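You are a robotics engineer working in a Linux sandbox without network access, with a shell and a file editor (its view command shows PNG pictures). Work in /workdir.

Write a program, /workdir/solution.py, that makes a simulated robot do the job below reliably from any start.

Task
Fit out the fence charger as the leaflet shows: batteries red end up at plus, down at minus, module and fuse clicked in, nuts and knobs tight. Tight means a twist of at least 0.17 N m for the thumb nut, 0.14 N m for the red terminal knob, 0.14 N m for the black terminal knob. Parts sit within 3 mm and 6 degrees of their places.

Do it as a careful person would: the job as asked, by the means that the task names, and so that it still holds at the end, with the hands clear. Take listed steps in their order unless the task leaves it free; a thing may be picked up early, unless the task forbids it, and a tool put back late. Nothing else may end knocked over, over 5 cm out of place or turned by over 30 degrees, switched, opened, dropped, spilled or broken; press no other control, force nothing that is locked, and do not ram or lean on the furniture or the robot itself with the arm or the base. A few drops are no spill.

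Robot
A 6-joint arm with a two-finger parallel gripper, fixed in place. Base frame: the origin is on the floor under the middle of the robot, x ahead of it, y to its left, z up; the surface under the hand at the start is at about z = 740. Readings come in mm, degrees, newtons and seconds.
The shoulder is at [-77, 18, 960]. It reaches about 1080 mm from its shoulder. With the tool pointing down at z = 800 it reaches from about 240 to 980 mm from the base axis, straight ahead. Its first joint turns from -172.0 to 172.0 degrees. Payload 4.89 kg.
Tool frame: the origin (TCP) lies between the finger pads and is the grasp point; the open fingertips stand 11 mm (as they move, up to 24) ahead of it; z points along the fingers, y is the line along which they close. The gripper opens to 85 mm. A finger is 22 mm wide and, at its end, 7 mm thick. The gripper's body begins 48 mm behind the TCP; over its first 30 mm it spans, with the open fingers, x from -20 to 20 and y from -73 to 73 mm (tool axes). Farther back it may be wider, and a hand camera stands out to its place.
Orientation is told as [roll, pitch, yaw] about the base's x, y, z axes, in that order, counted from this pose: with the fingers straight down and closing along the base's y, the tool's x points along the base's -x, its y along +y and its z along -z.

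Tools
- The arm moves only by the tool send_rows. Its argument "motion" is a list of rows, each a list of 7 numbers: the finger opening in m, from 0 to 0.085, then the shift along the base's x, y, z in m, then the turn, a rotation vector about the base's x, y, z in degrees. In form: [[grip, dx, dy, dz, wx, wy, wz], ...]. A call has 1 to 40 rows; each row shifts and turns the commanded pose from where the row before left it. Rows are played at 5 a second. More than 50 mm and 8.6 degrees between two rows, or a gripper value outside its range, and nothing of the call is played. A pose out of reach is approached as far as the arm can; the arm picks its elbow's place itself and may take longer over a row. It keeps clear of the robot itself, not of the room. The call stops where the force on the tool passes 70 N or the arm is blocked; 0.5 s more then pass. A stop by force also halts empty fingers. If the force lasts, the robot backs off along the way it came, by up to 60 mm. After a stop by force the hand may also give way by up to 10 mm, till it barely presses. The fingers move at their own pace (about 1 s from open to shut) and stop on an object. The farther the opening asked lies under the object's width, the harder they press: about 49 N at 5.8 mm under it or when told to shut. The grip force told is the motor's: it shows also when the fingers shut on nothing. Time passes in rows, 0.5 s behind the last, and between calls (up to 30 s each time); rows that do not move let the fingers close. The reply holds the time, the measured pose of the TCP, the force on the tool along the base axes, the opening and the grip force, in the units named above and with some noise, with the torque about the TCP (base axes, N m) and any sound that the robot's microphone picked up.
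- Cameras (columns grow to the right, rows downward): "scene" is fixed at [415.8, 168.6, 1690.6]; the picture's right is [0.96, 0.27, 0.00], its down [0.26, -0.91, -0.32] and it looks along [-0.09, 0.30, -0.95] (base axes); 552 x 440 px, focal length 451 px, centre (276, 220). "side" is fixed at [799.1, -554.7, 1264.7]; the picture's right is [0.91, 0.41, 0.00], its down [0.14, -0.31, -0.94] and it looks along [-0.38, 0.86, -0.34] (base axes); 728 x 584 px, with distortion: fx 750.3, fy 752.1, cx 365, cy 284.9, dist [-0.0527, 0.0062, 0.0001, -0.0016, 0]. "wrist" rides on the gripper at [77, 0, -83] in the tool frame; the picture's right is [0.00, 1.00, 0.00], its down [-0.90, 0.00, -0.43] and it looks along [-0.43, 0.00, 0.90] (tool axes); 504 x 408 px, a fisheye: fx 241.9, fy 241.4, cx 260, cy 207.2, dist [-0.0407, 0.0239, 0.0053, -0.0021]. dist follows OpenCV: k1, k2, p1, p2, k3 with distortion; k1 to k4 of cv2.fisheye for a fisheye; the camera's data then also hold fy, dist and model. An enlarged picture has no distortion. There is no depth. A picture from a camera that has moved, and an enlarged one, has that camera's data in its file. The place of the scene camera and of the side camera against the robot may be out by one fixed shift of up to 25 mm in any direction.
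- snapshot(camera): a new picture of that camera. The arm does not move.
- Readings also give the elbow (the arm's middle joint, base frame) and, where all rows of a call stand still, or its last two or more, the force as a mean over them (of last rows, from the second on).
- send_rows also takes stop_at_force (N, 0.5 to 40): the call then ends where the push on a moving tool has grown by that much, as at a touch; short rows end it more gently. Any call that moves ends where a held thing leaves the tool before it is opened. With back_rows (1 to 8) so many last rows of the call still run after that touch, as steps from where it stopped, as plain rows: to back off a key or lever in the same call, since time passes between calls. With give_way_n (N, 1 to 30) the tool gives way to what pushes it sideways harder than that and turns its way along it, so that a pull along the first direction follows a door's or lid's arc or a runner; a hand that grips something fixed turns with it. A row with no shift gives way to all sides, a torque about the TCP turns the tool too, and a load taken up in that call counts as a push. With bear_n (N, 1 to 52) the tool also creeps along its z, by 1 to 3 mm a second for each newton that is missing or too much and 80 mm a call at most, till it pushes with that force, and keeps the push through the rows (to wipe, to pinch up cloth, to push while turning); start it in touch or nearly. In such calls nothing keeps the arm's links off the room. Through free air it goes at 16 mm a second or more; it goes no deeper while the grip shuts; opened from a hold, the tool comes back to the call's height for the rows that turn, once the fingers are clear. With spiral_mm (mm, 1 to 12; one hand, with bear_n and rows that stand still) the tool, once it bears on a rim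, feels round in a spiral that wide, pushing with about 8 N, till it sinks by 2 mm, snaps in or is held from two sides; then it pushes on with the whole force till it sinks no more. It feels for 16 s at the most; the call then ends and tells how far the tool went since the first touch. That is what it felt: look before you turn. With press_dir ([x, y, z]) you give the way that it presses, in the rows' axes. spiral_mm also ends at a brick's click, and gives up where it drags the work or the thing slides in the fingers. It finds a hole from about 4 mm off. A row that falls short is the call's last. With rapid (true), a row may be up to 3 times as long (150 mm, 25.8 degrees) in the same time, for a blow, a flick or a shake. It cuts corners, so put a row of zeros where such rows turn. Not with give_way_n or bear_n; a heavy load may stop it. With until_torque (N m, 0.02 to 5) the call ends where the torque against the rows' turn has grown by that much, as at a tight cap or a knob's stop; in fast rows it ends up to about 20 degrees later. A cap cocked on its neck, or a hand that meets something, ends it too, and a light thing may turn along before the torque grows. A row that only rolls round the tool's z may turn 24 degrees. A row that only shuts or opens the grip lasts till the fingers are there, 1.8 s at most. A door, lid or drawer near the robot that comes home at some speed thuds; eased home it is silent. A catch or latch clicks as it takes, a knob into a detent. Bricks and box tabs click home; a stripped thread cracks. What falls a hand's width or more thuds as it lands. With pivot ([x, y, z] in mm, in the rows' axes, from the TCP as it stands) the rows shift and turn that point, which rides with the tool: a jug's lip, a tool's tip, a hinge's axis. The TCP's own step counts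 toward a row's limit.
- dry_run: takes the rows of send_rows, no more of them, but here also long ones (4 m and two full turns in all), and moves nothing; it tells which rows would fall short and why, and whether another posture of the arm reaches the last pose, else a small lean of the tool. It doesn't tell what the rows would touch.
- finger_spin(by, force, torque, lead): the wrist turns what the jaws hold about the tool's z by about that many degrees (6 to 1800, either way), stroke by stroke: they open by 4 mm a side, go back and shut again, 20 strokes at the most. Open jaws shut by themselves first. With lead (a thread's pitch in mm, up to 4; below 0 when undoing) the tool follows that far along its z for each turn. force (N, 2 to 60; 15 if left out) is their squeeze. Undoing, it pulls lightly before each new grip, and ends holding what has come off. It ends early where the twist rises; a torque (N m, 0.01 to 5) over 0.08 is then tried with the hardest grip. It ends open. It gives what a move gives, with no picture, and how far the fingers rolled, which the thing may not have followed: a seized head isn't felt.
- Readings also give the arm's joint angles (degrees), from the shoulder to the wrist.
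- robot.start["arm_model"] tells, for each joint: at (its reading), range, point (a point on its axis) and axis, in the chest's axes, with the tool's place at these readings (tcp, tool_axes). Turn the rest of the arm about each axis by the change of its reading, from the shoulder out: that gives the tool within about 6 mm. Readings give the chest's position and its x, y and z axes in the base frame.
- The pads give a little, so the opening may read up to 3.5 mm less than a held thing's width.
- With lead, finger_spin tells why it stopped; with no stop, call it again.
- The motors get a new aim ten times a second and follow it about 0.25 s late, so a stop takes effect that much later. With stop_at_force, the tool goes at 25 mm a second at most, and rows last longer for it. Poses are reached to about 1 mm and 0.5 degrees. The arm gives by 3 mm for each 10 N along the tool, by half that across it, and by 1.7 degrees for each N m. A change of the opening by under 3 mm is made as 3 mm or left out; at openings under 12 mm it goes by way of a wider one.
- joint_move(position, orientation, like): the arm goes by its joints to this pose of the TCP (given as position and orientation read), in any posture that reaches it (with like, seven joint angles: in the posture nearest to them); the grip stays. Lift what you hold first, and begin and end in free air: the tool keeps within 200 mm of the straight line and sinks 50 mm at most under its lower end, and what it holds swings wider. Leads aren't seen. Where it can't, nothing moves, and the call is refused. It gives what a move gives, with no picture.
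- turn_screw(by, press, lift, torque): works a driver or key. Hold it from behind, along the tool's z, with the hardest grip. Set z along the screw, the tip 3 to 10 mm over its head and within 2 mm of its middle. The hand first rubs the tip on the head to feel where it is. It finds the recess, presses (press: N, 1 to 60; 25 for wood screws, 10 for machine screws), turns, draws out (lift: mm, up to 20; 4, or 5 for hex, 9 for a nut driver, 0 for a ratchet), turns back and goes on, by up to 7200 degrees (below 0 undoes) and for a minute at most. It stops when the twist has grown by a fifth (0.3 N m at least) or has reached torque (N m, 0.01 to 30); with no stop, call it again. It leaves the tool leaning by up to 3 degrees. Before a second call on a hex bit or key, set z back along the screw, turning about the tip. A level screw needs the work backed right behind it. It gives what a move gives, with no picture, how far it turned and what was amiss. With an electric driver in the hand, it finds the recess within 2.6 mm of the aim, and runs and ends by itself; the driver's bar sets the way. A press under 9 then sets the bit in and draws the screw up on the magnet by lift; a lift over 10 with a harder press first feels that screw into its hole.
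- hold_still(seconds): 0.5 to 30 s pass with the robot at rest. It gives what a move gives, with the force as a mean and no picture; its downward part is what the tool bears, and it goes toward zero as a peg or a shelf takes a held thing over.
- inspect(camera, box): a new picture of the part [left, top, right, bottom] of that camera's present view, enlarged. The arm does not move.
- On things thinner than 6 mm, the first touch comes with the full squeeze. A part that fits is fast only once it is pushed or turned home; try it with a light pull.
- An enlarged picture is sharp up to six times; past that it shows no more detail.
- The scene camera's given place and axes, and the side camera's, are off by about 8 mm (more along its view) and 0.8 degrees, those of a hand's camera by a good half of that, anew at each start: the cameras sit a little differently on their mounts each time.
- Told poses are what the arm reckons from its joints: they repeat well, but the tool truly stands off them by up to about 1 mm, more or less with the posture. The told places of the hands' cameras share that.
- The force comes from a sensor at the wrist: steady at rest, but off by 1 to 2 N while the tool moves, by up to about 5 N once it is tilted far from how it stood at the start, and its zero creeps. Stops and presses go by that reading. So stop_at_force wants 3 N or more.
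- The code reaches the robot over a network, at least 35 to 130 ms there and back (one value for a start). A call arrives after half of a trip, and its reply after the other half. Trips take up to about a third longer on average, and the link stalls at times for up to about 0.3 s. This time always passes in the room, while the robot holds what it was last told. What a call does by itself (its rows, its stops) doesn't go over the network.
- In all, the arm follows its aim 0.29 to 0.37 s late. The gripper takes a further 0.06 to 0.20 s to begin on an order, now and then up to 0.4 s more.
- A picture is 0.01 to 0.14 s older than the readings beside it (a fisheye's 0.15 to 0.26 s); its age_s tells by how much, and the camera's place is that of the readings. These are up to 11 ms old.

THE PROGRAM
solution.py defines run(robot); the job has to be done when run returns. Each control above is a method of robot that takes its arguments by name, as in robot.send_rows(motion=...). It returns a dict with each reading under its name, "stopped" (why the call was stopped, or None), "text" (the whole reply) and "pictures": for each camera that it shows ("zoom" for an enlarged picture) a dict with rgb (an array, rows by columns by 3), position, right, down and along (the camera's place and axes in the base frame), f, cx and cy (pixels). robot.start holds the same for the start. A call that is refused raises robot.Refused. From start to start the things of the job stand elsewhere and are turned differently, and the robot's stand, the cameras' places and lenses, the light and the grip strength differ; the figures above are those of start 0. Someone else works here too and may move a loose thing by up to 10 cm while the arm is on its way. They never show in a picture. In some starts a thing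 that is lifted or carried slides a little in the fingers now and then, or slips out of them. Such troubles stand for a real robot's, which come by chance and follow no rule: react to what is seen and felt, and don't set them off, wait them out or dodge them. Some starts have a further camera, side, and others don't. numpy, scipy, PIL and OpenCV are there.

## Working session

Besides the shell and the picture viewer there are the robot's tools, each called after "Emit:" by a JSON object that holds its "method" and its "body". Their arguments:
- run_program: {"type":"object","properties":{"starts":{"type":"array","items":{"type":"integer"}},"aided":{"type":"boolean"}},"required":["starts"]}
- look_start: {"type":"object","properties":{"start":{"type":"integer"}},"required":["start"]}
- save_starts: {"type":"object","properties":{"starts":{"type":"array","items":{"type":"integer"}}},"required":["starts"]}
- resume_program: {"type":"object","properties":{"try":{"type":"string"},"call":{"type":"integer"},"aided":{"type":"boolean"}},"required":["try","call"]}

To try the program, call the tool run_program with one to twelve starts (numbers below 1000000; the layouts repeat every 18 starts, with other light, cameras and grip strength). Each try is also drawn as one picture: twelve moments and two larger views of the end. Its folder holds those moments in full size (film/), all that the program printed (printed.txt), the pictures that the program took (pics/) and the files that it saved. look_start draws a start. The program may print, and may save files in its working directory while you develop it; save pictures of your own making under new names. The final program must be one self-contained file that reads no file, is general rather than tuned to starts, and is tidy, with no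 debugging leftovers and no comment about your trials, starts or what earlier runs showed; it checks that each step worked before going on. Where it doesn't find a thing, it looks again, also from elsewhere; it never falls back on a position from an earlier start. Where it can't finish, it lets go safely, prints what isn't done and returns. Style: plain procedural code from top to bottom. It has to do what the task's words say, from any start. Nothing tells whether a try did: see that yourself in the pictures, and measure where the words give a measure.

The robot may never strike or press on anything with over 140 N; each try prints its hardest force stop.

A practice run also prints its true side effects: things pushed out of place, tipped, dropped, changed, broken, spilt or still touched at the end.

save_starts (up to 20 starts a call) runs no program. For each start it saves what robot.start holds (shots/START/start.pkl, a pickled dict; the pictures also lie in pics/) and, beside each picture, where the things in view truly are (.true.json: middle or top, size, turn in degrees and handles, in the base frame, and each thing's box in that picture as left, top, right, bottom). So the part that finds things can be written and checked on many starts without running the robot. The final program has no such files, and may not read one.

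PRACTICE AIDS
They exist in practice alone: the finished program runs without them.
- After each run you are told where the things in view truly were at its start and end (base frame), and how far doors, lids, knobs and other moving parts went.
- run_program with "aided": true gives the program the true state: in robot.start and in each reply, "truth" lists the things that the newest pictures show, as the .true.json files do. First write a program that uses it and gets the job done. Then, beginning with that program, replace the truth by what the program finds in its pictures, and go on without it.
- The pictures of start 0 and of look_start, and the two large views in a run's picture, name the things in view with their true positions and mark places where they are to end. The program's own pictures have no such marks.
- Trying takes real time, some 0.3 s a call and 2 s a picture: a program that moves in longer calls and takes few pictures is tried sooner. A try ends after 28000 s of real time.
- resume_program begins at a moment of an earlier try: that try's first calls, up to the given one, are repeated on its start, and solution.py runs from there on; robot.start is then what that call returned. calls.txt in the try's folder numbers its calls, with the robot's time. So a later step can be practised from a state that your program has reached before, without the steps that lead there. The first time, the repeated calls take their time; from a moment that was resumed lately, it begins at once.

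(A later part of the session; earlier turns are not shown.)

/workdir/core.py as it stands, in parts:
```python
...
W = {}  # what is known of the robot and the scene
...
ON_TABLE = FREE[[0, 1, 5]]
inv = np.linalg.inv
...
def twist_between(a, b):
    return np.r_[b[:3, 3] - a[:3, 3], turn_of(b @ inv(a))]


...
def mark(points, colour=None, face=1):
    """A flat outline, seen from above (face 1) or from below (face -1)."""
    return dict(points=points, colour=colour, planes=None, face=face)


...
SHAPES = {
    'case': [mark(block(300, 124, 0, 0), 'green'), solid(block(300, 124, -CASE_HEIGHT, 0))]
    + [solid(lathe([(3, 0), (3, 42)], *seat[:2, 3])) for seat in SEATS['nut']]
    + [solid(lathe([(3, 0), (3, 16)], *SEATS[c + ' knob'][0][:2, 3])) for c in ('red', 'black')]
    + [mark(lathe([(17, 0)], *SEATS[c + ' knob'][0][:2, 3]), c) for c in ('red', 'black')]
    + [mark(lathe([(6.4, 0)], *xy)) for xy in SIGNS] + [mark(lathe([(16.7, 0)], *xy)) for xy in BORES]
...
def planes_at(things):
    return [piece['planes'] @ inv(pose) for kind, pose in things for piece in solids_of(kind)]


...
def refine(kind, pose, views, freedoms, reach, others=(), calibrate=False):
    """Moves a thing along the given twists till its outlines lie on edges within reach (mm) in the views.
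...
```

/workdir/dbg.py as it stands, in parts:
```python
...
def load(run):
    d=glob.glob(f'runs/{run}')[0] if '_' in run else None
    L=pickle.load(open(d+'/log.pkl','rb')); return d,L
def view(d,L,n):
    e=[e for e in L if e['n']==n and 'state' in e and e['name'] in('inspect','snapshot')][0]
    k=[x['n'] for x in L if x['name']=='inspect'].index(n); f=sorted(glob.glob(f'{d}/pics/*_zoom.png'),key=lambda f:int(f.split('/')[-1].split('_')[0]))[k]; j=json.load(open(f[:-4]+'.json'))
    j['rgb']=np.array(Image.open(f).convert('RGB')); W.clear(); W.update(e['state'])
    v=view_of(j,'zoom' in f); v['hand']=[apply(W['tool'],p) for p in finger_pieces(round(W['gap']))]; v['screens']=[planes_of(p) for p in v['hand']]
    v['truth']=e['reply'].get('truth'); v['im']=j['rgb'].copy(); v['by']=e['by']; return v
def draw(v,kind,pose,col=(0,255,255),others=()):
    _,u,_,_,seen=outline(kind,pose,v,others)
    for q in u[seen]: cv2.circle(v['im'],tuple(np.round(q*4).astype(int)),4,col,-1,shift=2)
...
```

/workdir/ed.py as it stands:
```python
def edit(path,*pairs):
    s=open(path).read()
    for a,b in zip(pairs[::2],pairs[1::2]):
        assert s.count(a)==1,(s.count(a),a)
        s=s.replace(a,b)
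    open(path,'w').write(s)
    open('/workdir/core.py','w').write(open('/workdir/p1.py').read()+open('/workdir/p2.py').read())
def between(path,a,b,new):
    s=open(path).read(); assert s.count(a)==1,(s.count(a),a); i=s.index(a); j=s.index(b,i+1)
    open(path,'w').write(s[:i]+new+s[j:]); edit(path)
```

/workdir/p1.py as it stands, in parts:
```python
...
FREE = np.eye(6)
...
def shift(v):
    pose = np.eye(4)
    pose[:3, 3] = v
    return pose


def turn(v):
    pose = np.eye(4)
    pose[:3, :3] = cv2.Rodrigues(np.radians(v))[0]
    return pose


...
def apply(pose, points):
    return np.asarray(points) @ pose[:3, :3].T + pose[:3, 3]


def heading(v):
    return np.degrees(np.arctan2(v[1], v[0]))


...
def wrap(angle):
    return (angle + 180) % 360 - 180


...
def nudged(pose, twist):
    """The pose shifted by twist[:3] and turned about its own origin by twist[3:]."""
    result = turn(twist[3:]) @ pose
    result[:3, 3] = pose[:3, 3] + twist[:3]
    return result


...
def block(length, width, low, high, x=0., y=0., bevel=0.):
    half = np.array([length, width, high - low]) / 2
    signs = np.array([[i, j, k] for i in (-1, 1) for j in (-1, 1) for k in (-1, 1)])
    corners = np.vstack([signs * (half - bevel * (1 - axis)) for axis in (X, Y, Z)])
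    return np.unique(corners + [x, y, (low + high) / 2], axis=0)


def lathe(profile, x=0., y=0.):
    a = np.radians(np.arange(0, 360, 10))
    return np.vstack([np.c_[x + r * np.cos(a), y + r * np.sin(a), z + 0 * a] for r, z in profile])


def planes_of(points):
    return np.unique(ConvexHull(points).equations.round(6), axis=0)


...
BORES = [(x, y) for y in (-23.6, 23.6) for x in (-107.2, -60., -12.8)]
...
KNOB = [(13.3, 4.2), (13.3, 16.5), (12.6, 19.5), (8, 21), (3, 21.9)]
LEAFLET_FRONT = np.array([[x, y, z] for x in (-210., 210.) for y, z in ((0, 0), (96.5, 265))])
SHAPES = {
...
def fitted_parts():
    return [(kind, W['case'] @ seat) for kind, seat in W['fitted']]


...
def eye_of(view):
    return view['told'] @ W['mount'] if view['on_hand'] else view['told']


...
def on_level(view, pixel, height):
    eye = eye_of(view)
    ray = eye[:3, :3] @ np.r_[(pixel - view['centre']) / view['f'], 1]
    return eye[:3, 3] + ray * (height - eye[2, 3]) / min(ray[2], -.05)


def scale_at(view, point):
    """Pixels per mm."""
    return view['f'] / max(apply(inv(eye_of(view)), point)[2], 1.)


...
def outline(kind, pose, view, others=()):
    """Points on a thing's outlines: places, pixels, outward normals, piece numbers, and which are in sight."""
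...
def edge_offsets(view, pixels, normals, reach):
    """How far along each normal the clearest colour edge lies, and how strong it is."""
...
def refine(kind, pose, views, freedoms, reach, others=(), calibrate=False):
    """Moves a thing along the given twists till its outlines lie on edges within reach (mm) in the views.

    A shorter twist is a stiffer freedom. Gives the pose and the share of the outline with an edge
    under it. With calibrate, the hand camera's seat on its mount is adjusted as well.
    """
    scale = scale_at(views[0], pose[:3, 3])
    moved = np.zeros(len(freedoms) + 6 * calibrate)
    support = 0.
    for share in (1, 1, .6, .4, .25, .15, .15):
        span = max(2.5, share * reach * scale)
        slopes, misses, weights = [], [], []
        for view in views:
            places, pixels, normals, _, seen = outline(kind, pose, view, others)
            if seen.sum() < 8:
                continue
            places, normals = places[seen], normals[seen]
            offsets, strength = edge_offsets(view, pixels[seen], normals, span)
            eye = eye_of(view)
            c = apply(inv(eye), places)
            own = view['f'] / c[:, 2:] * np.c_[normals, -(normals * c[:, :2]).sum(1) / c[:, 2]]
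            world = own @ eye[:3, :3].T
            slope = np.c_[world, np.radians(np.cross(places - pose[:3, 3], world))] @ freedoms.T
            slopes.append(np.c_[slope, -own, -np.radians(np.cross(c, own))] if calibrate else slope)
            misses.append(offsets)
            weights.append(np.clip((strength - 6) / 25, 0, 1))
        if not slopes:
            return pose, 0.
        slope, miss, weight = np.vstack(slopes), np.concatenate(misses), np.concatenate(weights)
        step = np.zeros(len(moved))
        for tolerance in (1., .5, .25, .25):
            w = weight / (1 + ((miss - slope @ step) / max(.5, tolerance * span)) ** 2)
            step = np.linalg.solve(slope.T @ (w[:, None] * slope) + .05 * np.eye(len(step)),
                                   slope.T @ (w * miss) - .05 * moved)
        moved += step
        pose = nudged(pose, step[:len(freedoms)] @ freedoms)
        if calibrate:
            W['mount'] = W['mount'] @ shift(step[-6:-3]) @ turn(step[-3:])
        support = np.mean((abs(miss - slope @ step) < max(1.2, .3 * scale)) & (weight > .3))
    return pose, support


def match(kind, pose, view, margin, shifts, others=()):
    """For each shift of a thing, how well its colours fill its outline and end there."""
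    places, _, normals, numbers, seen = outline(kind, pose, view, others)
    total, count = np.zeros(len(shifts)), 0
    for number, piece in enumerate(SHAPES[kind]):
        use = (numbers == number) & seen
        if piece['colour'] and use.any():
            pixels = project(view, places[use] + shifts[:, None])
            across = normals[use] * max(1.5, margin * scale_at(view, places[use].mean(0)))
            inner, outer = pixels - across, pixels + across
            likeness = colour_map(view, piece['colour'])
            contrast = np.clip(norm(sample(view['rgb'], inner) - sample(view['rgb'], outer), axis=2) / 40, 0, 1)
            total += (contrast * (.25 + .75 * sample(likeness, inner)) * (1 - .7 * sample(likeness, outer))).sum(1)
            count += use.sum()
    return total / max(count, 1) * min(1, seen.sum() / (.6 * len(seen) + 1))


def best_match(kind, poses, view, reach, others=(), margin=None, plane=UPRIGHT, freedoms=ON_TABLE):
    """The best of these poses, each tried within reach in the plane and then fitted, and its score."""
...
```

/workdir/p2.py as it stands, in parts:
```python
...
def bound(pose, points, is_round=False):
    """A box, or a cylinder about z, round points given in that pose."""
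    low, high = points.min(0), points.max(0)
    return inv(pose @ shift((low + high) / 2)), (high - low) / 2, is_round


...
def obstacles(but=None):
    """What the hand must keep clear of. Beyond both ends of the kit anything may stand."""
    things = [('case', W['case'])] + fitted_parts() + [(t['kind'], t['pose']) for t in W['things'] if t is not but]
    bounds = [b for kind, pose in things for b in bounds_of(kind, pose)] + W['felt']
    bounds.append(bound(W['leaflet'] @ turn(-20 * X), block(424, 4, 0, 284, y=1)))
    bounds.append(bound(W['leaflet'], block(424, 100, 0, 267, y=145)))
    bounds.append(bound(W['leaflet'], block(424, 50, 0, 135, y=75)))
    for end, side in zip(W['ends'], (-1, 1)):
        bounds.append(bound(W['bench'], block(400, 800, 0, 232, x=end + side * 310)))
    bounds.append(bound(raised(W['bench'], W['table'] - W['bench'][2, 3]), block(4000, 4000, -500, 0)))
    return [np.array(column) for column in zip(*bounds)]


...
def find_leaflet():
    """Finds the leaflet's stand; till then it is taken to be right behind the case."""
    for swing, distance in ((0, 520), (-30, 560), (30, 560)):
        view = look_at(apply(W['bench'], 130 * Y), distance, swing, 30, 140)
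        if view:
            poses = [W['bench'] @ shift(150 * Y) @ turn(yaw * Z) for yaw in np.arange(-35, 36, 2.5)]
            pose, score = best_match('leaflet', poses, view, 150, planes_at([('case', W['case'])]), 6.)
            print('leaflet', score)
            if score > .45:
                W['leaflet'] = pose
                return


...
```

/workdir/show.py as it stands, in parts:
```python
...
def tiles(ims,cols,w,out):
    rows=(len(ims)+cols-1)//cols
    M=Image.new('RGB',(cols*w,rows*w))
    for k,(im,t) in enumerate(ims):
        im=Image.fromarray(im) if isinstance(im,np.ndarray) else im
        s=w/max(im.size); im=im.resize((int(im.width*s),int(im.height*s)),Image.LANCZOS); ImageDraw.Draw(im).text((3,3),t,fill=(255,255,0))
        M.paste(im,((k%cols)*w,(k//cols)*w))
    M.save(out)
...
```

```bash
cd /workdir && for s in 1 2 4 6 7 10; do echo "--- $s"; grep -E "case|Trying|Stopped|== fit" runs/010_start$s/log.txt | cut -c1-110 | head -24; done
```

```text
--- 1
23 40s == fit ('battery',)
38 68s   case [ 1.42 -0.71  0.    0.    0.   -0.01] 0.69
46 80s == fit ('battery',)
61 112s   case [-1.56  0.53  0.    0.    0.   -0.3 ] 0.62
69 125s == fit ('battery',)
81 150s   case [ 0.31 -1.24  0.    0.    0.    0.06] 0.56
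92 166s == fit ('battery',)
106 194s   case [-0.35  0.91  0.    0.    0.   -0.08] 0.6
112 204s == fit ('battery',)
127 230s   case [ 0.77 -0.47  0.    0.    0.    0.4 ] 0.83
134 241s == fit ('battery',)
146 270s   case [-1.04  0.68  0.    0.    0.   -0.07] 0.52
146 270s Trying again: the case is no longer where it was.
156 291s   case [-0.4   0.46  0.    0.    0.    0.05] 0.79
170 319s   case [-0.75  0.21  0.    0.    0.   -0.07] 0.45
170 319s Trying again: the case is no longer where it was.
179 339s   case [-0.02 -0.04  0.    0.    0.    0.06] 0.8
195 370s   case [-0.72  0.36  0.    0.    0.   -0.14] 0.49
195 370s Trying again: the case is no longer where it was.
205 392s   case [-0.09  0.04  0.    0.    0.   -0.01] 0.76
221 422s   case [-0.77  0.21  0.    0.    0.   -0.11] 0.5
221 422s Trying again: the case is no longer where it was.
231 444s   case [-0.18  0.14  0.    0.    0.    0.  ] 0.76
247 474s   case [-0.47  0.15  0.    0.    0.   -0.11] 0.47
--- 2
25 44s == fit ('battery',)
41 77s   case [-1.63 -0.67  0.    0.    0.    0.48] 0.44
41 77s Trying again: the case is no longer where it was.
50 99s   case [-0.31  0.22  0.    0.    0.    0.1 ] 0.81
66 131s   case [-0.87 -1.22  0.    0.    0.    0.11] 0.48
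66 131s Trying again: the case is no longer where it was.
76 153s   case [-0.04 -0.13  0.    0.    0.    0.01] 0.82
92 185s   case [-0.72 -1.11  0.    0.    0.    0.31] 0.41
92 185s Trying again: the case is no longer where it was.
102 208s   case [ 0.45 -0.11  0.    0.    0.    0.03] 0.82
115 236s   case [-1.24 -0.67  0.    0.    0.    0.34] 0.43
115 236s Trying again: the case is no longer where it was.
125 258s   case [-0.42 -0.07  0.    0.    0.    0.01] 0.82
141 291s   case [-0.59 -0.92  0.    0.    0.    0.05] 0.54
141 291s Trying again: the case is no longer where it was.
153 316s   case [ 0.15  0.07  0.    0.    0.   -0.03] 0.82
169 348s   case [-1.23 -0.82  0.    0.    0.    0.4 ] 0.43
169 348s Trying again: the case is no longer where it was.
180 372s   case [-0.13  0.09  0.    0.    0.    0.02] 0.82
196 404s   case [-0.55 -1.33  0.    0.    0.    0.3 ] 0.4
196 404s Trying again: the case is no longer where it was.
204 424s   case [ 0.03  0.26  0.    0.    0.   -0.  ] 0.82
220 456s   case [-0.54 -1.32  0.    0.    0.    0.25] 0.44
220 456s Trying again: the case is no longer where it was.
--- 4
25 46s == fit ('battery',)
36 69s   case [ 1.77 -0.66  0.    0.    0.   -0.13] 0.48
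36 69s Trying again: the case is no longer where it was.
46 88s   case [-0.23 -0.32  0.    0.    0.    0.05] 0.8
61 117s   case [ 0.39 -0.41  0.    0.    0.    0.06] 0.62
67 127s == fit ('battery',)
83 155s   case [ 1.71  0.96  0.    0.    0.   -0.13] 0.53
83 155s Trying again: the case is no longer where it was.
94 176s   case [-0.36  0.3   0.    0.    0.    0.  ] 0.78
106 201s   case [-0.51 -0.34  0.    0.    0.    0.02] 0.64
116 216s == fit ('battery',)
132 244s   case [ 2.14 -0.55  0.    0.    0.    0.02] 0.56
141 258s == fit ('battery',)
152 286s   case [-0.67  0.86  0.    0.    0.   -0.19] 0.57
158 296s == fit ('battery',)
184 338s   case [-0.8   0.22  0.    0.    0.    0.05] 0.75
196 362s   case [ 0.82 -0.03  0.    0.    0.    0.05] 0.75
203 373s == fit ('battery',)
217 400s   case [-0.61 -0.57  0.    0.    0.    0.04] 0.72
241 439s == fit ('cover',)
257 464s   case [-0.05  1.05  0.    0.    0.    0.14] 0.78
266 476s == fit ('nut',)
281 498s   case [-1.21 -0.28  0.    0.    0.    0.19] 0.38
281 498s Trying again: the case is no longer where it was.
--- 6
23 42s == fit ('battery',)
37 73s   case [-0.54 -1.2   0.    0.    0.    0.05] 0.54
37 73s Trying again: the case is no longer where it was.
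48 97s   case [-0.48  0.31  0.    0.    0.    0.09] 0.8
63 126s   case [ 0.61 -0.83  0.    0.    0.   -0.17] 0.35
63 126s Trying again: the case is no longer where it was.
72 144s   case [ 0.06 -0.12  0.    0.    0.   -0.01] 0.79
84 171s   case [-0.1  -1.16  0.    0.    0.   -0.07] 0.58
93 186s == fit ('battery',)
105 210s   case [ 1.06  0.32  0.    0.    0.   -0.18] 0.43
105 210s Trying again: the case is no longer where it was.
114 229s   case [0.1  1.13 0.   0.   0.   0.05] 0.78
128 258s   case [-0.36 -1.02  0.    0.    0.   -0.06] 0.61
138 274s == fit ('battery',)
152 300s   case [ 0.54  0.33  0.    0.    0.   -0.13] 0.52
152 300s Trying again: the case is no longer where it was.
163 322s   case [0.57 1.27 0.   0.   0.   0.02] 0.78
179 351s   case [ 0.05 -0.65  0.    0.    0.   -0.12] 0.6
187 364s == fit ('battery',)
203 400s   case [ 0.57 -0.51  0.    0.    0.   -0.05] 0.69
210 411s == fit ('battery',)
221 437s   case [-0.47  0.46  0.    0.    0.   -0.01] 0.64
229 453s == fit ('battery',)
245 481s   case [-0.18 -0.36  0.    0.    0.   -0.06] 0.69
--- 7
25 44s == fit ('battery',)
36 71s   case [-2.01 -0.23  0.    0.    0.   -0.03] 0.64
43 82s == fit ('battery',)
59 112s   case [-0.71 -1.08  0.    0.    0.   -0.02] 0.6
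70 129s == fit ('battery',)
85 156s   case [1.09 0.33 0.   0.   0.   0.02] 0.5
85 156s Trying again: the case is no longer where it was.
96 177s   case [2.36 1.1  0.   0.   0.   0.18] 0.79
110 203s   case [-0.8  -0.65  0.    0.    0.    0.12] 0.51
110 203s Trying again: the case is no longer where it was.
120 222s   case [ 0.09  0.1   0.    0.    0.   -0.05] 0.79
133 247s   case [-0.82 -0.48  0.    0.    0.    0.13] 0.5
133 247s Trying again: the case is no longer where it was.
144 268s   case [0.27 0.03 0.   0.   0.   0.01] 0.79
158 293s   case [-1.07 -0.61  0.    0.    0.    0.13] 0.5
158 293s Trying again: the case is no longer where it was.
167 311s   case [ 0.1  -0.13  0.    0.    0.   -0.01] 0.78
179 335s   case [-1.33 -0.54  0.    0.    0.    0.13] 0.53
179 335s Trying again: the case is no longer where it was.
189 354s   case [ 0.03 -0.04  0.    0.    0.    0.01] 0.8
200 377s   case [-1.17 -0.35  0.    0.    0.    0.13] 0.51
200 377s Trying again: the case is no longer where it was.
211 397s   case [-0.34  0.11  0.    0.    0.   -0.01] 0.79
226 425s   case [-0.82 -0.59  0.    0.    0.    0.12] 0.51
--- 10
24 43s == fit ('battery',)
39 72s   case [ 1.6  -0.39  0.    0.    0.   -0.01] 0.66
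48 85s == fit ('battery',)
63 117s   case [-0.58 -0.37  0.    0.    0.    0.04] 0.61
73 134s == fit ('battery',)
87 160s   case [ 0.29 -0.79  0.    0.    0.    0.06] 0.61
95 173s == fit ('battery',)
107 202s   case [-1.41  0.83  0.    0.    0.   -0.15] 0.51
107 202s Trying again: the case is no longer where it was.
117 223s   case [-1.2   1.08  0.    0.    0.   -0.06] 0.89
129 249s   case [-0.14  0.05  0.    0.    0.    0.02] 0.5
129 249s Trying again: the case is no longer where it was.
137 268s   case [-0.02  0.    0.    0.    0.   -0.01] 0.87
151 296s   case [-0.28 -0.07  0.    0.    0.    0.02] 0.52
151 296s Trying again: the case is no longer where it was.
162 319s   case [ 0.08  0.22  0.    0.    0.   -0.01] 0.87
174 346s   case [ 0.04 -0.23  0.    0.    0.    0.05] 0.51
174 346s Trying again: the case is no longer where it was.
184 367s   case [0.17 0.16 0.   0.   0.   0.03] 0.88
200 397s   case [-0.41 -0.27  0.    0.    0.   -0.03] 0.52
200 397s Trying again: the case is no longer where it was.
209 418s   case [-0.25 -0.24  0.    0.    0.   -0.01] 0.89
223 445s   case [-0.15 -0.17  0.    0.    0.    0.02] 0.52
223 445s Trying again: the case is no longer where it was.
```

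View /workdir/start0/pics/000_scene.png

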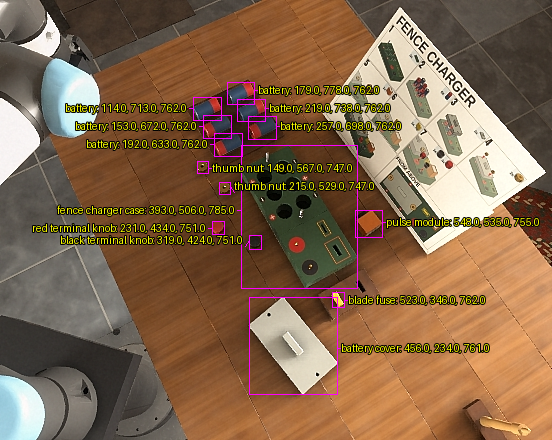

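```bash
cd /workdir && cat t14.py; cat show.py; python -c "
from dbg import *
d,L=load('010_start2')
e=[e for e in L if e['n']==41][0]
print(e.keys()); 
for t in e['reply']['truth']: print(t)
"
```

```text
from dbg import *
N={'battery':'battery','cover':'battery cover','nut':'thumb nut','module':'pulse module','fuse':'blade fuse','red knob':'red terminal knob','black knob':'black terminal knob'}
H={'battery':30.75,'cover':21.25,'nut':7,'module':24,'fuse':16,'red knob':11,'black knob':11}
for r in sys.argv[1:]:
    d,L=load(r); case=None
    for e in L:
        T=e.get('reply',{}).get('truth') or []
        for t in T:
            if 'case' in t['name']: case=t
        if e['name']=='inspect' and e['by'][-2]=='measure_hold' and e['state']['held']['kind'] in('module','fuse'):
            s=e['state']; a=after(L,e['n']); k=s['held']['kind']
            if not a['held']: continue
            p=s['tool']@inv(a['held']['hold']); t=[t for t in T if t['name']==N[k]][0]
            R=s['case'][:3,:3].T
            print(r,e['n'],k,'part err',R@(apply(p,H[k]*Z)-t['centre']),'case err',R@(s['case'][:3,3]-3*Z-case['centre']),'yaw',round(heading(p[:3,0]),1),t['yaw'],round(heading(s['case'][:3,0]),1),case['yaw'],'tilt',t['tilt'])
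import sys,pickle,glob
from PIL import Image, ImageDraw
import numpy as np
def tiles(ims,cols,w,out):
    rows=(len(ims)+cols-1)//cols
    M=Image.new('RGB',(cols*w,rows*w))
    for k,(im,t) in enumerate(ims):
        im=Image.fromarray(im) if isinstance(im,np.ndarray) else im
        s=w/max(im.size); im=im.resize((int(im.width*s),int(im.height*s)),Image.LANCZOS); ImageDraw.Draw(im).text((3,3),t,fill=(255,255,0))
        M.paste(im,((k%cols)*w,(k//cols)*w))
    M.save(out)
if __name__=='__main__':
    ims=[]
    for s in [20,21,22,23,24,26,27,28,29,30]:
        L=pickle.load(open(f'runs/008_start{s}/log.pkl','rb'))
        for i in eval(sys.argv[1]): ims.append((L[i]['pic']['rgb'],f'{s} {L[i]["tag"]}'))
    tiles(ims,int(sys.argv[2]),int(sys.argv[3]),'v/a.png')
dict_keys(['n', 'name', 'args', 'rows', 'reply', 'by', 'state'])
{'name': 'fence charger case', 'centre': [325.0, 657.0, 785.0], 'size': [300.0, 124.0, 90.0], 'yaw': -49.0, 'tilt': 0, 'foot_top_z': [740.0, 830.0]}
{'name': 'battery', 'centre': [79.0, 890.0, 762.0], 'size': [33.0, 33.0, 62.0], 'yaw': -45.0, 'tilt': 90, 'foot_top_z': [745.0, 780.0]}
{'name': 'battery', 'centre': [117.0, 849.0, 762.0], 'size': [33.0, 33.0, 62.0], 'yaw': -45.0, 'tilt': 90, 'foot_top_z': [745.0, 780.0]}
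{'name': 'battery', 'centre': [304.0, 719.0, 863.0], 'size': [33.0, 33.0, 62.0], 'yaw': 144.0, 'tilt': 0, 'foot_top_z': [832.0, 894.0]}
{'name': 'battery', 'centre': [144.0, 955.0, 762.0], 'size': [33.0, 33.0, 62.0], 'yaw': -45.0, 'tilt': 90, 'foot_top_z': [745.0, 780.0]}
{'name': 'battery', 'centre': [184.0, 915.0, 762.0], 'size': [33.0, 33.0, 62.0], 'yaw': -45.0, 'tilt': 90, 'foot_top_z': [745.0, 780.0]}
{'name': 'battery', 'centre': [222.0, 874.0, 762.0], 'size': [33.0, 33.0, 62.0], 'yaw': -45.0, 'tilt': 90, 'foot_top_z': [745.0, 780.0]}
{'name': 'battery cover', 'centre': [570.0, 415.0, 761.0], 'size': [172.0, 92.0, 43.0], 'yaw': -120.0, 'tilt': 0, 'foot_top_z': [740.0, 783.0]}
{'name': 'thumb nut', 'centre': [127.0, 691.0, 747.0], 'size': [24.0, 24.0, 14.0], 'yaw': -65.0, 'tilt': 0, 'foot_top_z': [740.0, 754.0]}
{'name': 'thumb nut', 'centre': [215.0, 484.0, 747.0], 'size': [24.0, 24.0, 14.0], 'yaw': -95.0, 'tilt': 0, 'foot_top_z': [740.0, 754.0]}
{'name': 'red terminal knob', 'centre': [214.0, 567.0, 751.0], 'size': [25.0, 25.0, 22.0], 'yaw': 139.0, 'tilt': 0, 'foot_top_z': [740.0, 762.0]}
{'name': 'black terminal knob', 'centre': [304.0, 492.0, 751.0], 'size': [25.0, 25.0, 22.0], 'yaw': -48.0, 'tilt': 0, 'foot_top_z': [740.0, 762.0]}
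{'name': 'pulse module', 'centre': [530.0, 566.0, 770.0], 'size': [44.0, 30.0, 48.0], 'yaw': -45.0, 'tilt': 0, 'foot_top_z': [746.0, 794.0]}
{'name': 'blade fuse', 'centre': [431.0, 482.0, 744.0], 'size': [29.0, 9.0, 32.0], 'yaw': -123.0, 'tilt': 90, 'foot_top_z': [740.0, 749.0]}
{'name': 'leaflet', 'centre': [610.0, 768.0, 873.0], 'size': [420.0, 193.0, 265.0], 'yaw': -45.0, 'tilt': 0, 'foot_top_z': [740.0, 1005.0]}
```

```bash
cd /workdir && python dbg.py 480 010_start2:41,66 010_start4:281 010_start6:63 010_start10:129 010_start7:36 010_start1:170 010_start4:257
```

```text
(no output)
```

View /workdir/v/a.png

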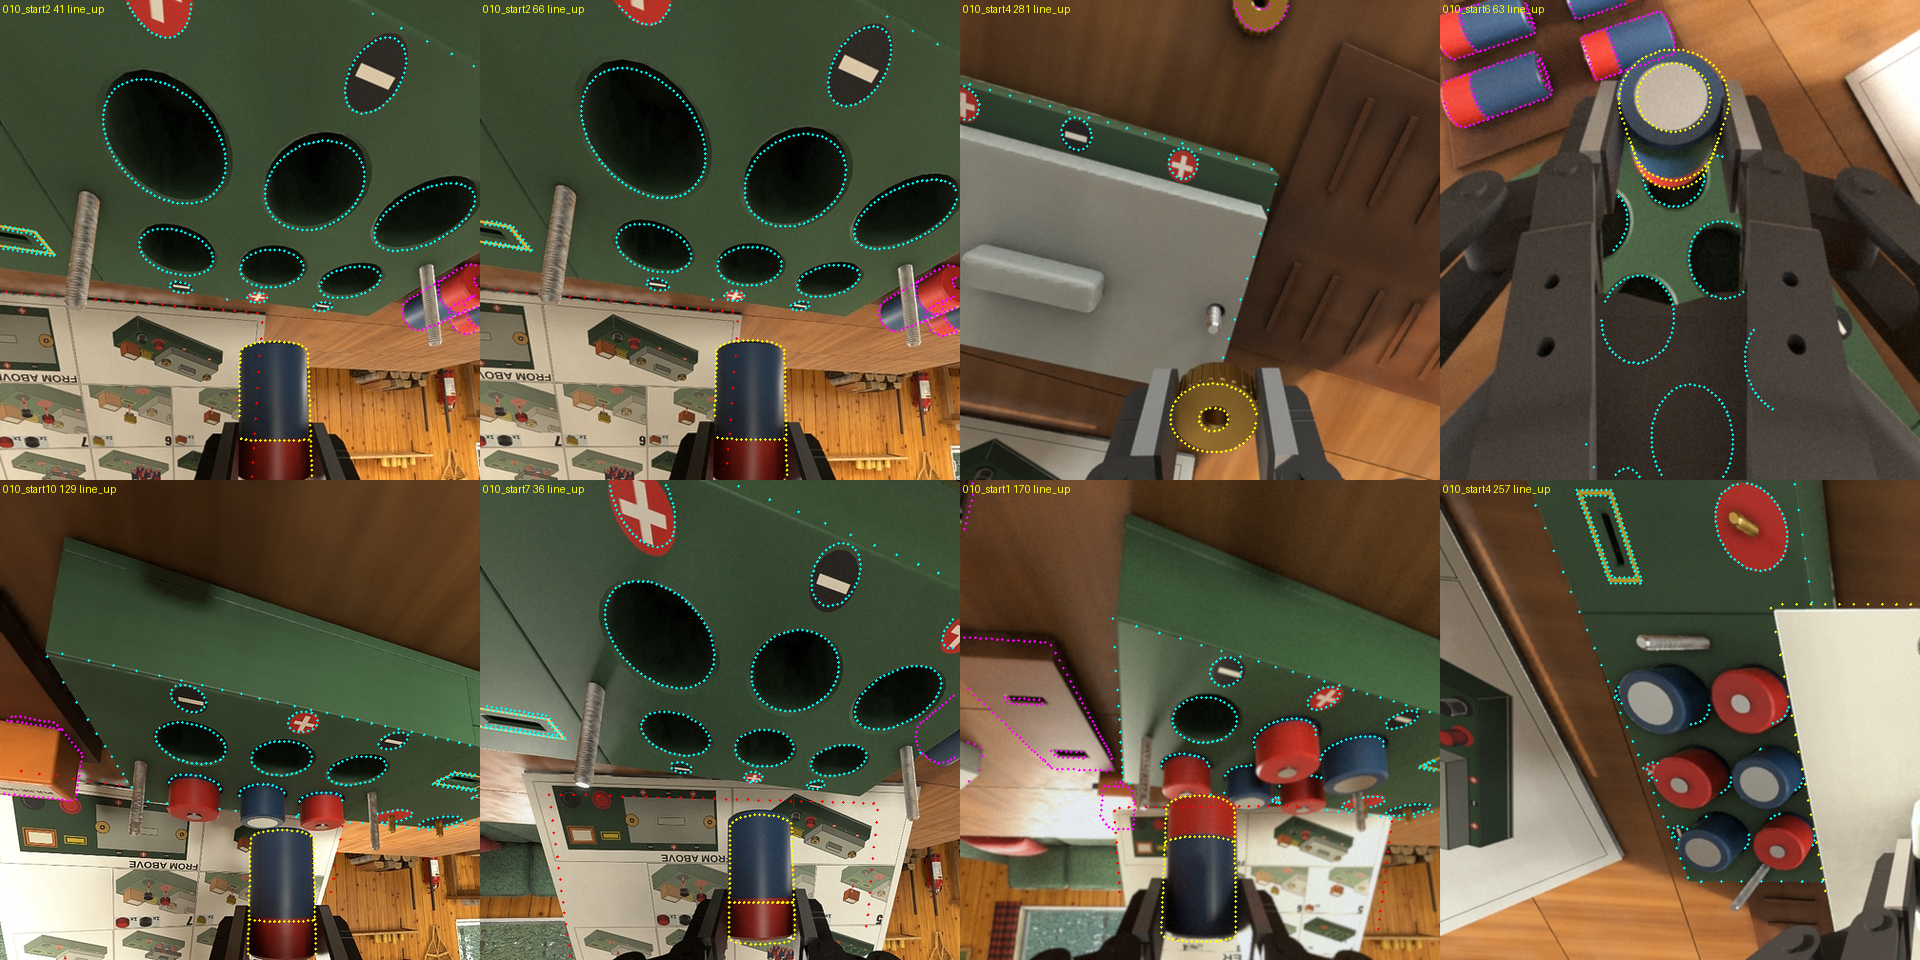

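```bash
cd /workdir && cat > t20.py <<'E'
from dbg import *
import core
V=[]
for r in ['009_start0']+[f'010_start{s}' for s in (1,2,3,4,5,6,7,8,9,10,11,15)]:
    d,L=load(r); cal=[e for e in L if e['name']=='fit'][0]['state']['case']; seen=set()
    for e in L:
        if e['name']=='inspect' and e['by'][-2]=='line_up':
            s=e['state']; key=(len(s['fitted']),)
            if key in seen: continue
            seen.add(key)
            v=view(d,L,e['n']); t=[t for t in v['truth'] if 'case' in t['name']]
            v['rgb']=v['rgb'].astype(np.uint8); v.pop('im')
            V.append(dict(run=r,n=e['n'],view=v,state=s,cal=cal,truth=t[0] if t else None))
pickle.dump(V,open('hover.pkl','wb')); print(len(V))
E
python t20.py; grep leaflet runs/010_start*/log.txt | cut -c1-70
```

```text
97
runs/010_start1/log.txt:13 21s leaflet 0.5197183732980744
runs/010_start10/log.txt:13 22s leaflet 0.4762142973005222
runs/010_start11/log.txt:13 22s leaflet 0.4855563049621572
runs/010_start15/log.txt:13 22s leaflet 0.48050976609399687
runs/010_start2/log.txt:13 22s leaflet 0.5315547742063534
runs/010_start3/log.txt:13 21s leaflet 0.46148892351441856
runs/010_start4/log.txt:13 22s leaflet 0.44349041362801017
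runs/010_start4/log.txt:15 25s leaflet 0.5826575762507935
runs/010_start5/log.txt:13 20s leaflet 0.5054475097782738
runs/010_start6/log.txt:13 22s leaflet 0.5168867315402151
runs/010_start7/log.txt:13 21s leaflet 0.4684858734762863
runs/010_start8/log.txt:13 21s leaflet 0.5325646019163011
runs/010_start9/log.txt:13 21s leaflet 0.5188934224350581
```

```bash
cd /workdir && cat > t21.py <<'E'
from dbg import *
for r in ['009_start0']+[f'010_start{s}' for s in (1,2,3,4,5,6,7,8,9,10,11,15)]:
    d,L=load(r); s=[e for e in L if e['name']=='fit'][0]['state']
    t=[t for t in L[0]['reply']['truth'] if t['name']=='leaflet'][0]
    c=apply(s['leaflet'],[0,96.5,133]); print(r,(c-t['centre'])@s['leaflet'][:3,:3],round(heading(s['leaflet'][:3,0]),1),t['yaw'], apply(inv(s['bench']),s['leaflet'][:3,3]), round(wrap(heading(s['leaflet'][:3,0])-heading(s['bench'][:3,0])),1))
E
python t21.py; python dbg.py 480 010_start7:13 010_start3:13 010_start10:13 010_start2:13
```

```text
Traceback (most recent call last):
  File "/workdir/t21.py", line 4, in <module>
    t=[t for t in L[0]['reply']['truth'] if t['name']=='leaflet'][0]
      ~~~~~~~~~~~~~~~~~~~~~~~~~~~~~~~~~~~~~~~~~~~~~~~~~~~~~~~~~~~^^^
IndexError: list index out of range
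```

View /workdir/v/a.png

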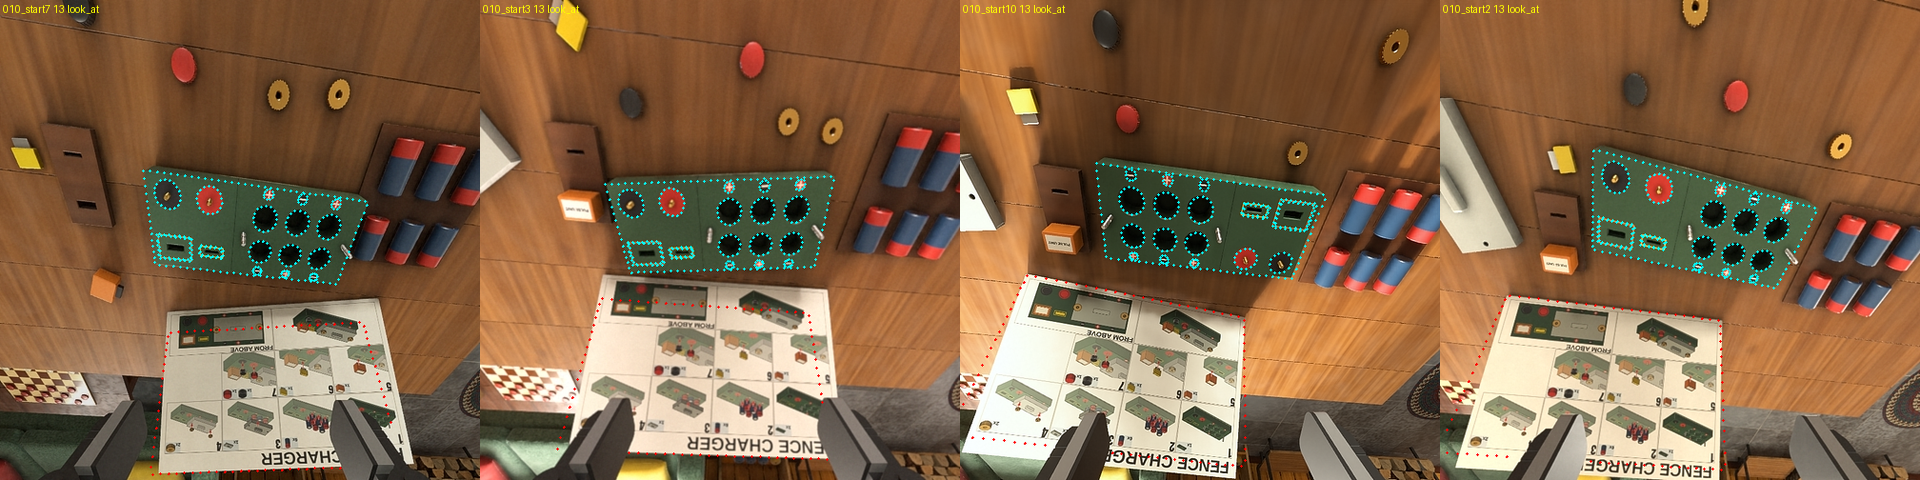

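```bash
cd /workdir && cat > t21.py <<'E'
from dbg import *
ims=[]
for r in ['009_start0']+[f'010_start{s}' for s in (1,2,3,4,5,6,7,8,9,10,11,15)]:
    d,L=load(r); s=[e for e in L if e['name']=='fit'][0]['state']
    t=[t for e in L for t in (e.get('reply',{}).get('truth') or []) if t['name']=='leaflet'][0]
    c=apply(s['leaflet'],[0,96.5,133]); 
    true=shift(t['centre'])@turn(t['yaw']*Z)
    if true[:3,1]@s['bench'][:3,1]<0: true=true@turn(180*Z)
    true=true@shift([0,-96.5,-133])
    print(r,t['size'],(c-t['centre'])@s['leaflet'][:3,:3],round(heading(s['leaflet'][:3,0]),1),t['yaw'], apply(inv(s['bench']),true[:3,3]), round(wrap(heading(true[:3,0])-heading(s['bench'][:3,0])),1))
    n=[e['n'] for e in L if e['name']=='inspect' and e['by'][-3]=='find_leaflet']
    if n and r[9:] in('7','3','10','2'):
        v=view(d,L,n[0]); W['mount']=s['mount']; draw(v,'leaflet',true,(255,0,0)); ims.append((v['im'],r))
tiles(ims,4,480,'v/a.png')
E
python t21.py
```

```text
009_start0 [420.0, 193.0, 265.0] [ 1.45  2.96 -0.16] -43.7 -43.0 [  3.61 201.72   0.16] 3.3
010_start1 [420.0, 193.0, 265.0] [-1.96  2.98  1.14] -37.9 -39.0 [-23.33 189.18  -1.14] 18.8
010_start2 [420.0, 193.0, 265.0] [ 4.01  2.46 -0.96] -45.1 -45.0 [106.92 191.57   0.96] 4.5
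010_start3 [420.0, 193.0, 265.0] [16.75 58.15  0.14] -45.1 -44.0 [ 10.51 105.92  -0.14] -5.3
010_start4 [420.0, 193.0, 265.0] [-4.49 52.85 -0.36] -40.4 -40.0 [ 51.43 159.88   0.36] 0.6
010_start5 [420.0, 193.0, 265.0] [-7.29  4.35 -0.56] -86.4 -87.0 [169.74 138.45   0.56] -15.7
010_start6 [420.0, 193.0, 265.0] [-2.52  2.32  0.14] -95.4 -95.0 [ 95.31 122.7   -0.14] -13.2
010_start7 [420.0, 193.0, 265.0] [17.72 57.23  0.24] -36.4 -35.0 [-57.38 141.88  -0.24] 11.5
010_start8 [420.0, 193.0, 265.0] [1.27 5.19 0.44] -40.4 -41.0 [106.44 150.99  -0.44] 2.6
010_start9 [420.0, 193.0, 265.0] [3.53 5.4  0.24] -40.2 -39.0 [-44.24 190.65  -0.24] 2.5
010_start10 [420.0, 193.0, 265.0] [0.57 4.25 0.54] -50.8 -51.0 [100.22 155.26  -0.54] -6.7
010_start11 [420.0, 193.0, 265.0] [4.01 1.3  0.14] -43.2 -42.0 [111.85 101.63  -0.14] -8.3
010_start15 [420.0, 193.0, 265.0] [ 2.79  1.14 -0.46] -49.3 -49.0 [ 94.12 126.07   0.46] -15.0
```

View /workdir/v/a.png

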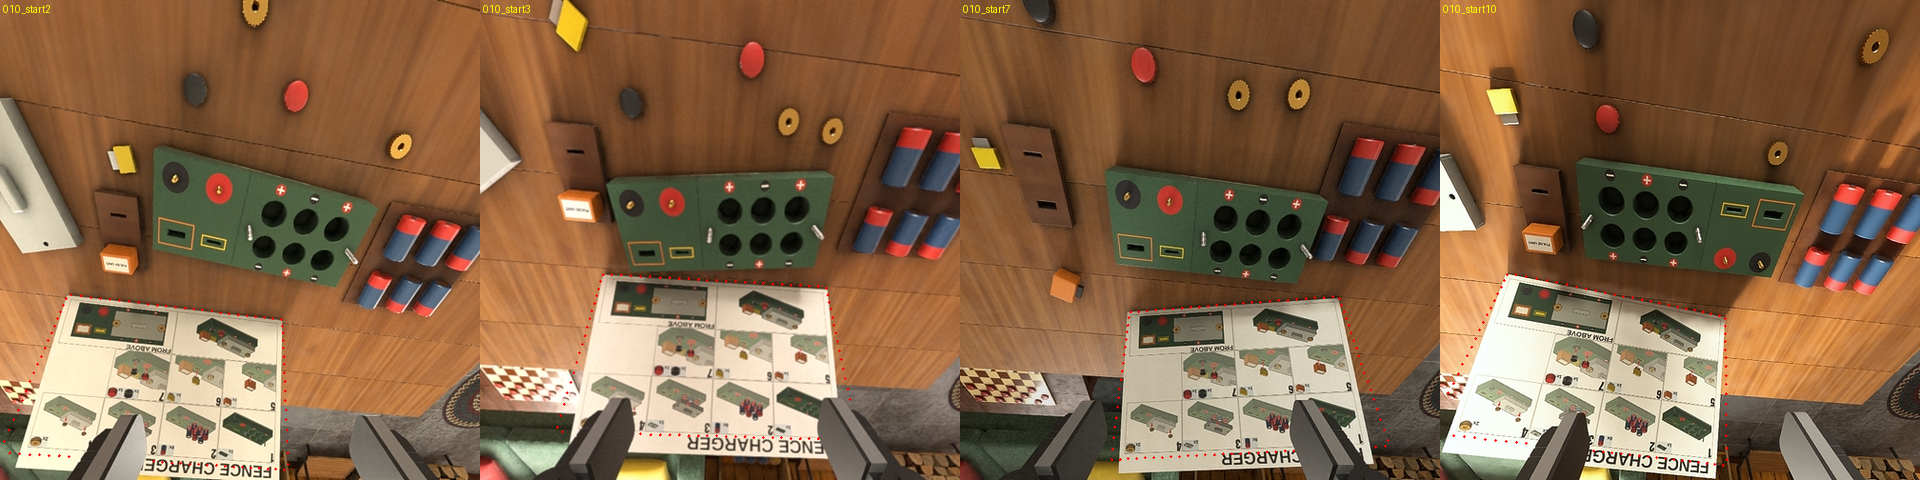

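```bash
cd /workdir && cat > t22.py <<'E'
from dbg import *
C={'2':[(16,470),(283,477),(66,297),(281,321)],'7':[(1119-960,472),(1373-960,466),(1127-960,311),(1338-960,299)],'10':[(1448-1440,454),(1721-1440,478),(1508-1440,275),(1724-1440,317)]}
for k,c in C.items():
    d,L=load('010_start'+k); s=[e for e in L if e['name']=='fit'][0]['state']
    t=[t for e in L for t in (e.get('reply',{}).get('truth') or []) if t['name']=='leaflet'][0]
    true=shift(t['centre'])@turn(t['yaw']*Z)
    if true[:3,1]@s['bench'][:3,1]<0: true=true@turn(180*Z)
    true=true@shift([0,-96.5,-133])
    v=view(d,L,13); W['mount']=s['mount']; sc=v['rgb'].shape[1]/480
    print(k,[apply(inv(true),on_level(v,np.array(p)*sc,740+h)).round() for p,h in zip(c,(265,265,0,0))])
E
python t22.py
```

```text
2 [array([211., 158., 265.]), array([-210.,  126.,  265.]), array([215.,   7.,   0.]), array([-210.,    5.,    0.])]
7 [array([212., 143., 265.]), array([-210.,  165.,  265.]), array([213.,  -2.,   0.]), array([-212.,    8.,    0.])]
10 [array([204., 159., 265.]), array([-219.,  146.,  265.]), array([210.,   5.,   0.]), array([-209.,    3.,    0.])]
```

```bash
cd /workdir && cat > t22.py <<'E'
from dbg import *
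import core
R=[]
for k in (1,2,3,4,5,6,7,8,9,10,11,15):
    d,L=load(f'010_start{k}'); s=[e for e in L if e['name']=='fit'][0]['state']
    t=[t for e in L for t in (e.get('reply',{}).get('truth') or []) if t['name']=='leaflet'][0]
    true=shift(t['centre'])@turn(t['yaw']*Z)
    if true[:3,1]@s['bench'][:3,1]<0: true=true@turn(180*Z)
    true=true@shift([0,-96.5,-133])
    v=view(d,L,13); R.append((v,true,dict(W)))
for zt in (257,261,265):
  for yt in (135,142,148,154,160,166):
    F=np.array([[x, y, z] for x in (-210., 210.) for y, z in ((0, 0), (yt, zt))])
    SHAPES['leaflet']=[mark(F,'grey')]
    sup=[]
    for v,true,w in R:
        W.update(w); p,su=refine('leaflet',true,[v],ON_TABLE,8.,planes_at([('case',W['case'])])); sup.append(np.r_[su,twist_between(np.eye(4),inv(true)@p)[[0,1,5]]])
    print(zt,yt,np.mean(sup,0))
E
python t22.py
```

```text
257 135 [ 0.71 -0.08  2.58 -0.13]
257 142 [ 0.75 -0.02  2.23 -0.17]
257 148 [ 0.72 -0.    2.25 -0.23]
257 154 [ 0.67  0.41  2.23 -0.15]
257 160 [ 0.65  0.63  3.18 -0.42]
257 166 [ 0.79  0.54  2.72 -0.19]
261 135 [ 0.71 -0.09  2.67 -0.14]
261 142 [ 0.82  0.08  2.32 -0.09]
261 148 [ 0.64  0.2   2.13 -0.18]
261 154 [ 0.77  0.16  2.81 -0.27]
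261 160 [ 0.8   0.02  1.67 -0.32]
261 166 [0.64 0.86 1.58 0.09]
265 135 [ 0.72  0.13  2.62 -0.05]
265 142 [ 0.74 -0.15  2.78 -0.17]
265 148 [ 0.88 -0.09  2.3  -0.18]
265 154 [ 0.72 -0.34  0.48 -0.31]
265 160 [ 0.55 -0.69 -1.29 -0.56]
265 166 [ 0.6   0.54  0.76 -0.15]
```

```bash
cd /workdir && python - <<'E'
from ed import *
edit('p1.py',"((0, 0), (96.5, 265))","((0, 0), (149, 265))")
edit('p2.py',"""    bounds.append(bound(W['leaflet'] @ turn(-20 * X), block(424, 4, 0, 284, y=1)))
    bounds.append(bound(W['leaflet'], block(424, 100, 0, 267, y=145)))
    bounds.append(bound(W['leaflet'], block(424, 50, 0, 135, y=75)))
""","""    bounds.append(bound(W['leaflet'] @ turn(-29 * X), block(428, 70, 0, 308, y=33)))
    bounds.append(bound(W['leaflet'], block(428, 100, 0, 170, y=150)))
""")
E
cat > t22.py <<'E'
from dbg import *
for k in (1,2,3,4,5,6,7,8,9,10,11,15):
    d,L=load(f'010_start{k}'); s=[e for e in L if e['name']=='fit'][0]['state']
    t=[t for e in L for t in (e.get('reply',{}).get('truth') or []) if t['name']=='leaflet'][0]
    true=shift(t['centre'])@turn(t['yaw']*Z)
    if true[:3,1]@s['bench'][:3,1]<0: true=true@turn(180*Z)
    true=true@shift([0,-96.5,-133])
    v=view(d,L,13)
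    poses = [W['bench'] @ shift(150 * Y) @ turn(yaw * Z) for yaw in np.arange(-35, 36, 2.5)]
    pose, score = best_match('leaflet', poses, v, 190, planes_at([('case', W['case'])]), 6.)
    print(k,round(score,2),twist_between(np.eye(4),inv(true)@pose)[[0,1,5]])
E
time python t22.py
```

```text
1 0.59 [-0.48  2.65  1.11]
2 0.91 [ 0.09  1.71 -0.31]
3 0.76 [ 0.14  3.99 -0.74]
4 0.8 [-2.27  0.89  0.38]
5 0.66 [-0.14  4.16  0.61]
6 0.74 [-2.72  2.18 -0.67]
7 0.83 [ 1.43  2.22 -0.69]
8 0.73 [0.19 4.79 0.49]
9 0.76 [ 0.29  5.02 -1.21]
10 0.7 [2.71 4.23 0.3 ]
11 0.91 [-0.69  0.67 -1.46]
15 0.8 [ 1.52  0.84 -0.54]
real	0m9.419s
user	0m10.685s
sys	0m0.529s
```

```bash
cd /workdir && python - <<'E'
from ed import *
edit('p2.py',"view, 150, planes_at([('case', W['case'])]), 6.)","view, 200, planes_at([('case', W['case'])]), 6.)","if score > .45:\n                W['leaflet']","if score > .55:\n                W['leaflet']")
between('p1.py',"    scale = scale_at(views[0], pose[:3, 3])\n","def match(","""    moved = np.zeros(len(freedoms) + 6 * calibrate)
    support = 0.
    for share in (1, 1, .6, .4, .25, .15, .15):
        rows = []
        for view in views:
            places, pixels, normals, _, seen = outline(kind, pose, view, others)
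            if seen.sum() < 8:
                continue
            places, normals, eye = places[seen], normals[seen], eye_of(view)
            c = apply(inv(eye), places)
            scales = view['f'] / c[:, 2]
            span = max(2.5, share * reach * np.median(scales))
            offsets, strength = edge_offsets(view, pixels[seen], normals, span)
            own = scales[:, None] * np.c_[normals, -(normals * c[:, :2]).sum(1) / c[:, 2]]
            world = own @ eye[:3, :3].T
            slope = np.c_[world, np.radians(np.cross(places - pose[:3, 3], world))] @ freedoms.T
            if calibrate:
                slope = np.c_[slope, -own, -np.radians(np.cross(c, own))]
            rows.append((slope, offsets, np.clip((strength - 6) / 25, 0, 1), scales, np.full(len(c), span)))
        if not rows:
            return pose, 0.
        slope, miss, weight, scales, spans = map(np.concatenate, zip(*rows))
        step = np.zeros(len(moved))
        for tolerance in (1., .5, .25, .25):
            w = weight / (1 + ((miss - slope @ step) / np.maximum(.5, tolerance * spans)) ** 2)
            step = np.linalg.solve(slope.T @ (w[:, None] * slope) + .05 * np.eye(len(step)),
                                   slope.T @ (w * miss) - .05 * moved)
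        moved += step
        pose = nudged(pose, step[:len(freedoms)] @ freedoms)
        if calibrate:
            W['mount'] = W['mount'] @ shift(step[-6:-3]) @ turn(step[-3:])
        support = np.mean((abs(miss - slope @ step) < np.maximum(1.2, .3 * scales)) & (weight > .3))
    return pose, support


""")
E
cat > t23.py <<'E'
from dbg import *
import core
V=pickle.load(open('hover.pkl','rb'))
base=[p for p in SHAPES['case'] if not(p['face'] and len(p['points'])==36 and abs(np.ptp(p['points'][:,0])-33.4)<.1)]
PALM=block(42,80,-100,-48)
def test(r,fr,name,sh=None,verbose=False):
    SHAPES['case']=base+([mark(lathe([(r,0)],*xy)) for xy in BORES] if r else [])
    out=[]
    for x in V:
        W.clear(); W.update(x['state']); v=dict(x['view']); v['rgb']=v['rgb'].astype(np.float32); v['screens']=v['screens']+[planes_of(apply(W['tool'],PALM))]
        others = planes_at(fitted_parts() + [(W['held']['kind'], W['tool'] @ inv(W['held']['hold']))])
        start=x['cal'] if sh is None else nudged(x['cal'],sh)
        p,s=refine('case',start,[v],fr,3.,others)
        seat=placing=None
        out.append(np.r_[s,twist_between(x['cal'],p)])
        if verbose: print(x['run'],x['n'],W['held']['kind'],out[-1],x['truth']['centre'],x['truth']['yaw'])
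    out=np.array(out); print(name,'support',np.percentile(out[:,0],[0,5,25,50,95,100]),'rms',np.sqrt((out[:,1:]**2).mean(0)),'max',abs(out[:,1:]).max(0))
    return out
if __name__=='__main__':
    f3=ON_TABLE*[[.1],[.1],[.03]]; f4=FREE[[0,1,2,5]]*[[.1],[.1],[.1],[.03]]; f6=FREE*np.array([.1,.1,.1,.01,.01,.03])[:,None]
    for r in (0,17.5,18,18.5,19):
        test(r,f4,f'r{r} f4')
    test(0,f3,'f3'); test(0,f6,'f6')
E
time python t23.py
```

```text
r0 f4 support [0.   0.62 0.77 0.86 0.98 1.  ] rms [0.65 0.6  0.4  0.   0.   0.1 ] max [1.87 1.86 1.25 0.   0.   0.29]
r17.5 f4 support [0.26 0.53 0.6  0.66 0.95 1.  ] rms [0.75 0.69 0.7  0.   0.   0.12] max [1.88 2.18 2.05 0.   0.   0.36]
r18 f4 support [0.26 0.52 0.62 0.71 0.95 1.  ] rms [0.73 0.68 0.46 0.   0.   0.13] max [2.02 2.05 1.25 0.   0.   0.51]
r18.5 f4 support [0.26 0.48 0.66 0.78 0.95 1.  ] rms [0.76 0.68 0.49 0.   0.   0.11] max [2.08 2.06 1.61 0.   0.   0.28]
r19 f4 support [0.26 0.43 0.64 0.76 0.95 1.  ] rms [0.78 0.71 0.46 0.   0.   0.12] max [2.3  2.72 1.51 0.   0.   0.33]
f3 support [0.   0.57 0.75 0.84 0.98 1.  ] rms [0.69 0.64 0.   0.   0.   0.1 ] max [2.01 2.08 0.   0.   0.   0.25]
f6 support [0.   0.63 0.79 0.86 0.98 1.  ] rms [0.65 0.6  0.38 0.02 0.03 0.1 ] max [1.87 1.86 1.27 0.06 0.16 0.25]
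real	0m47.539s
user	0m47.682s
sys	0m0.048s
```

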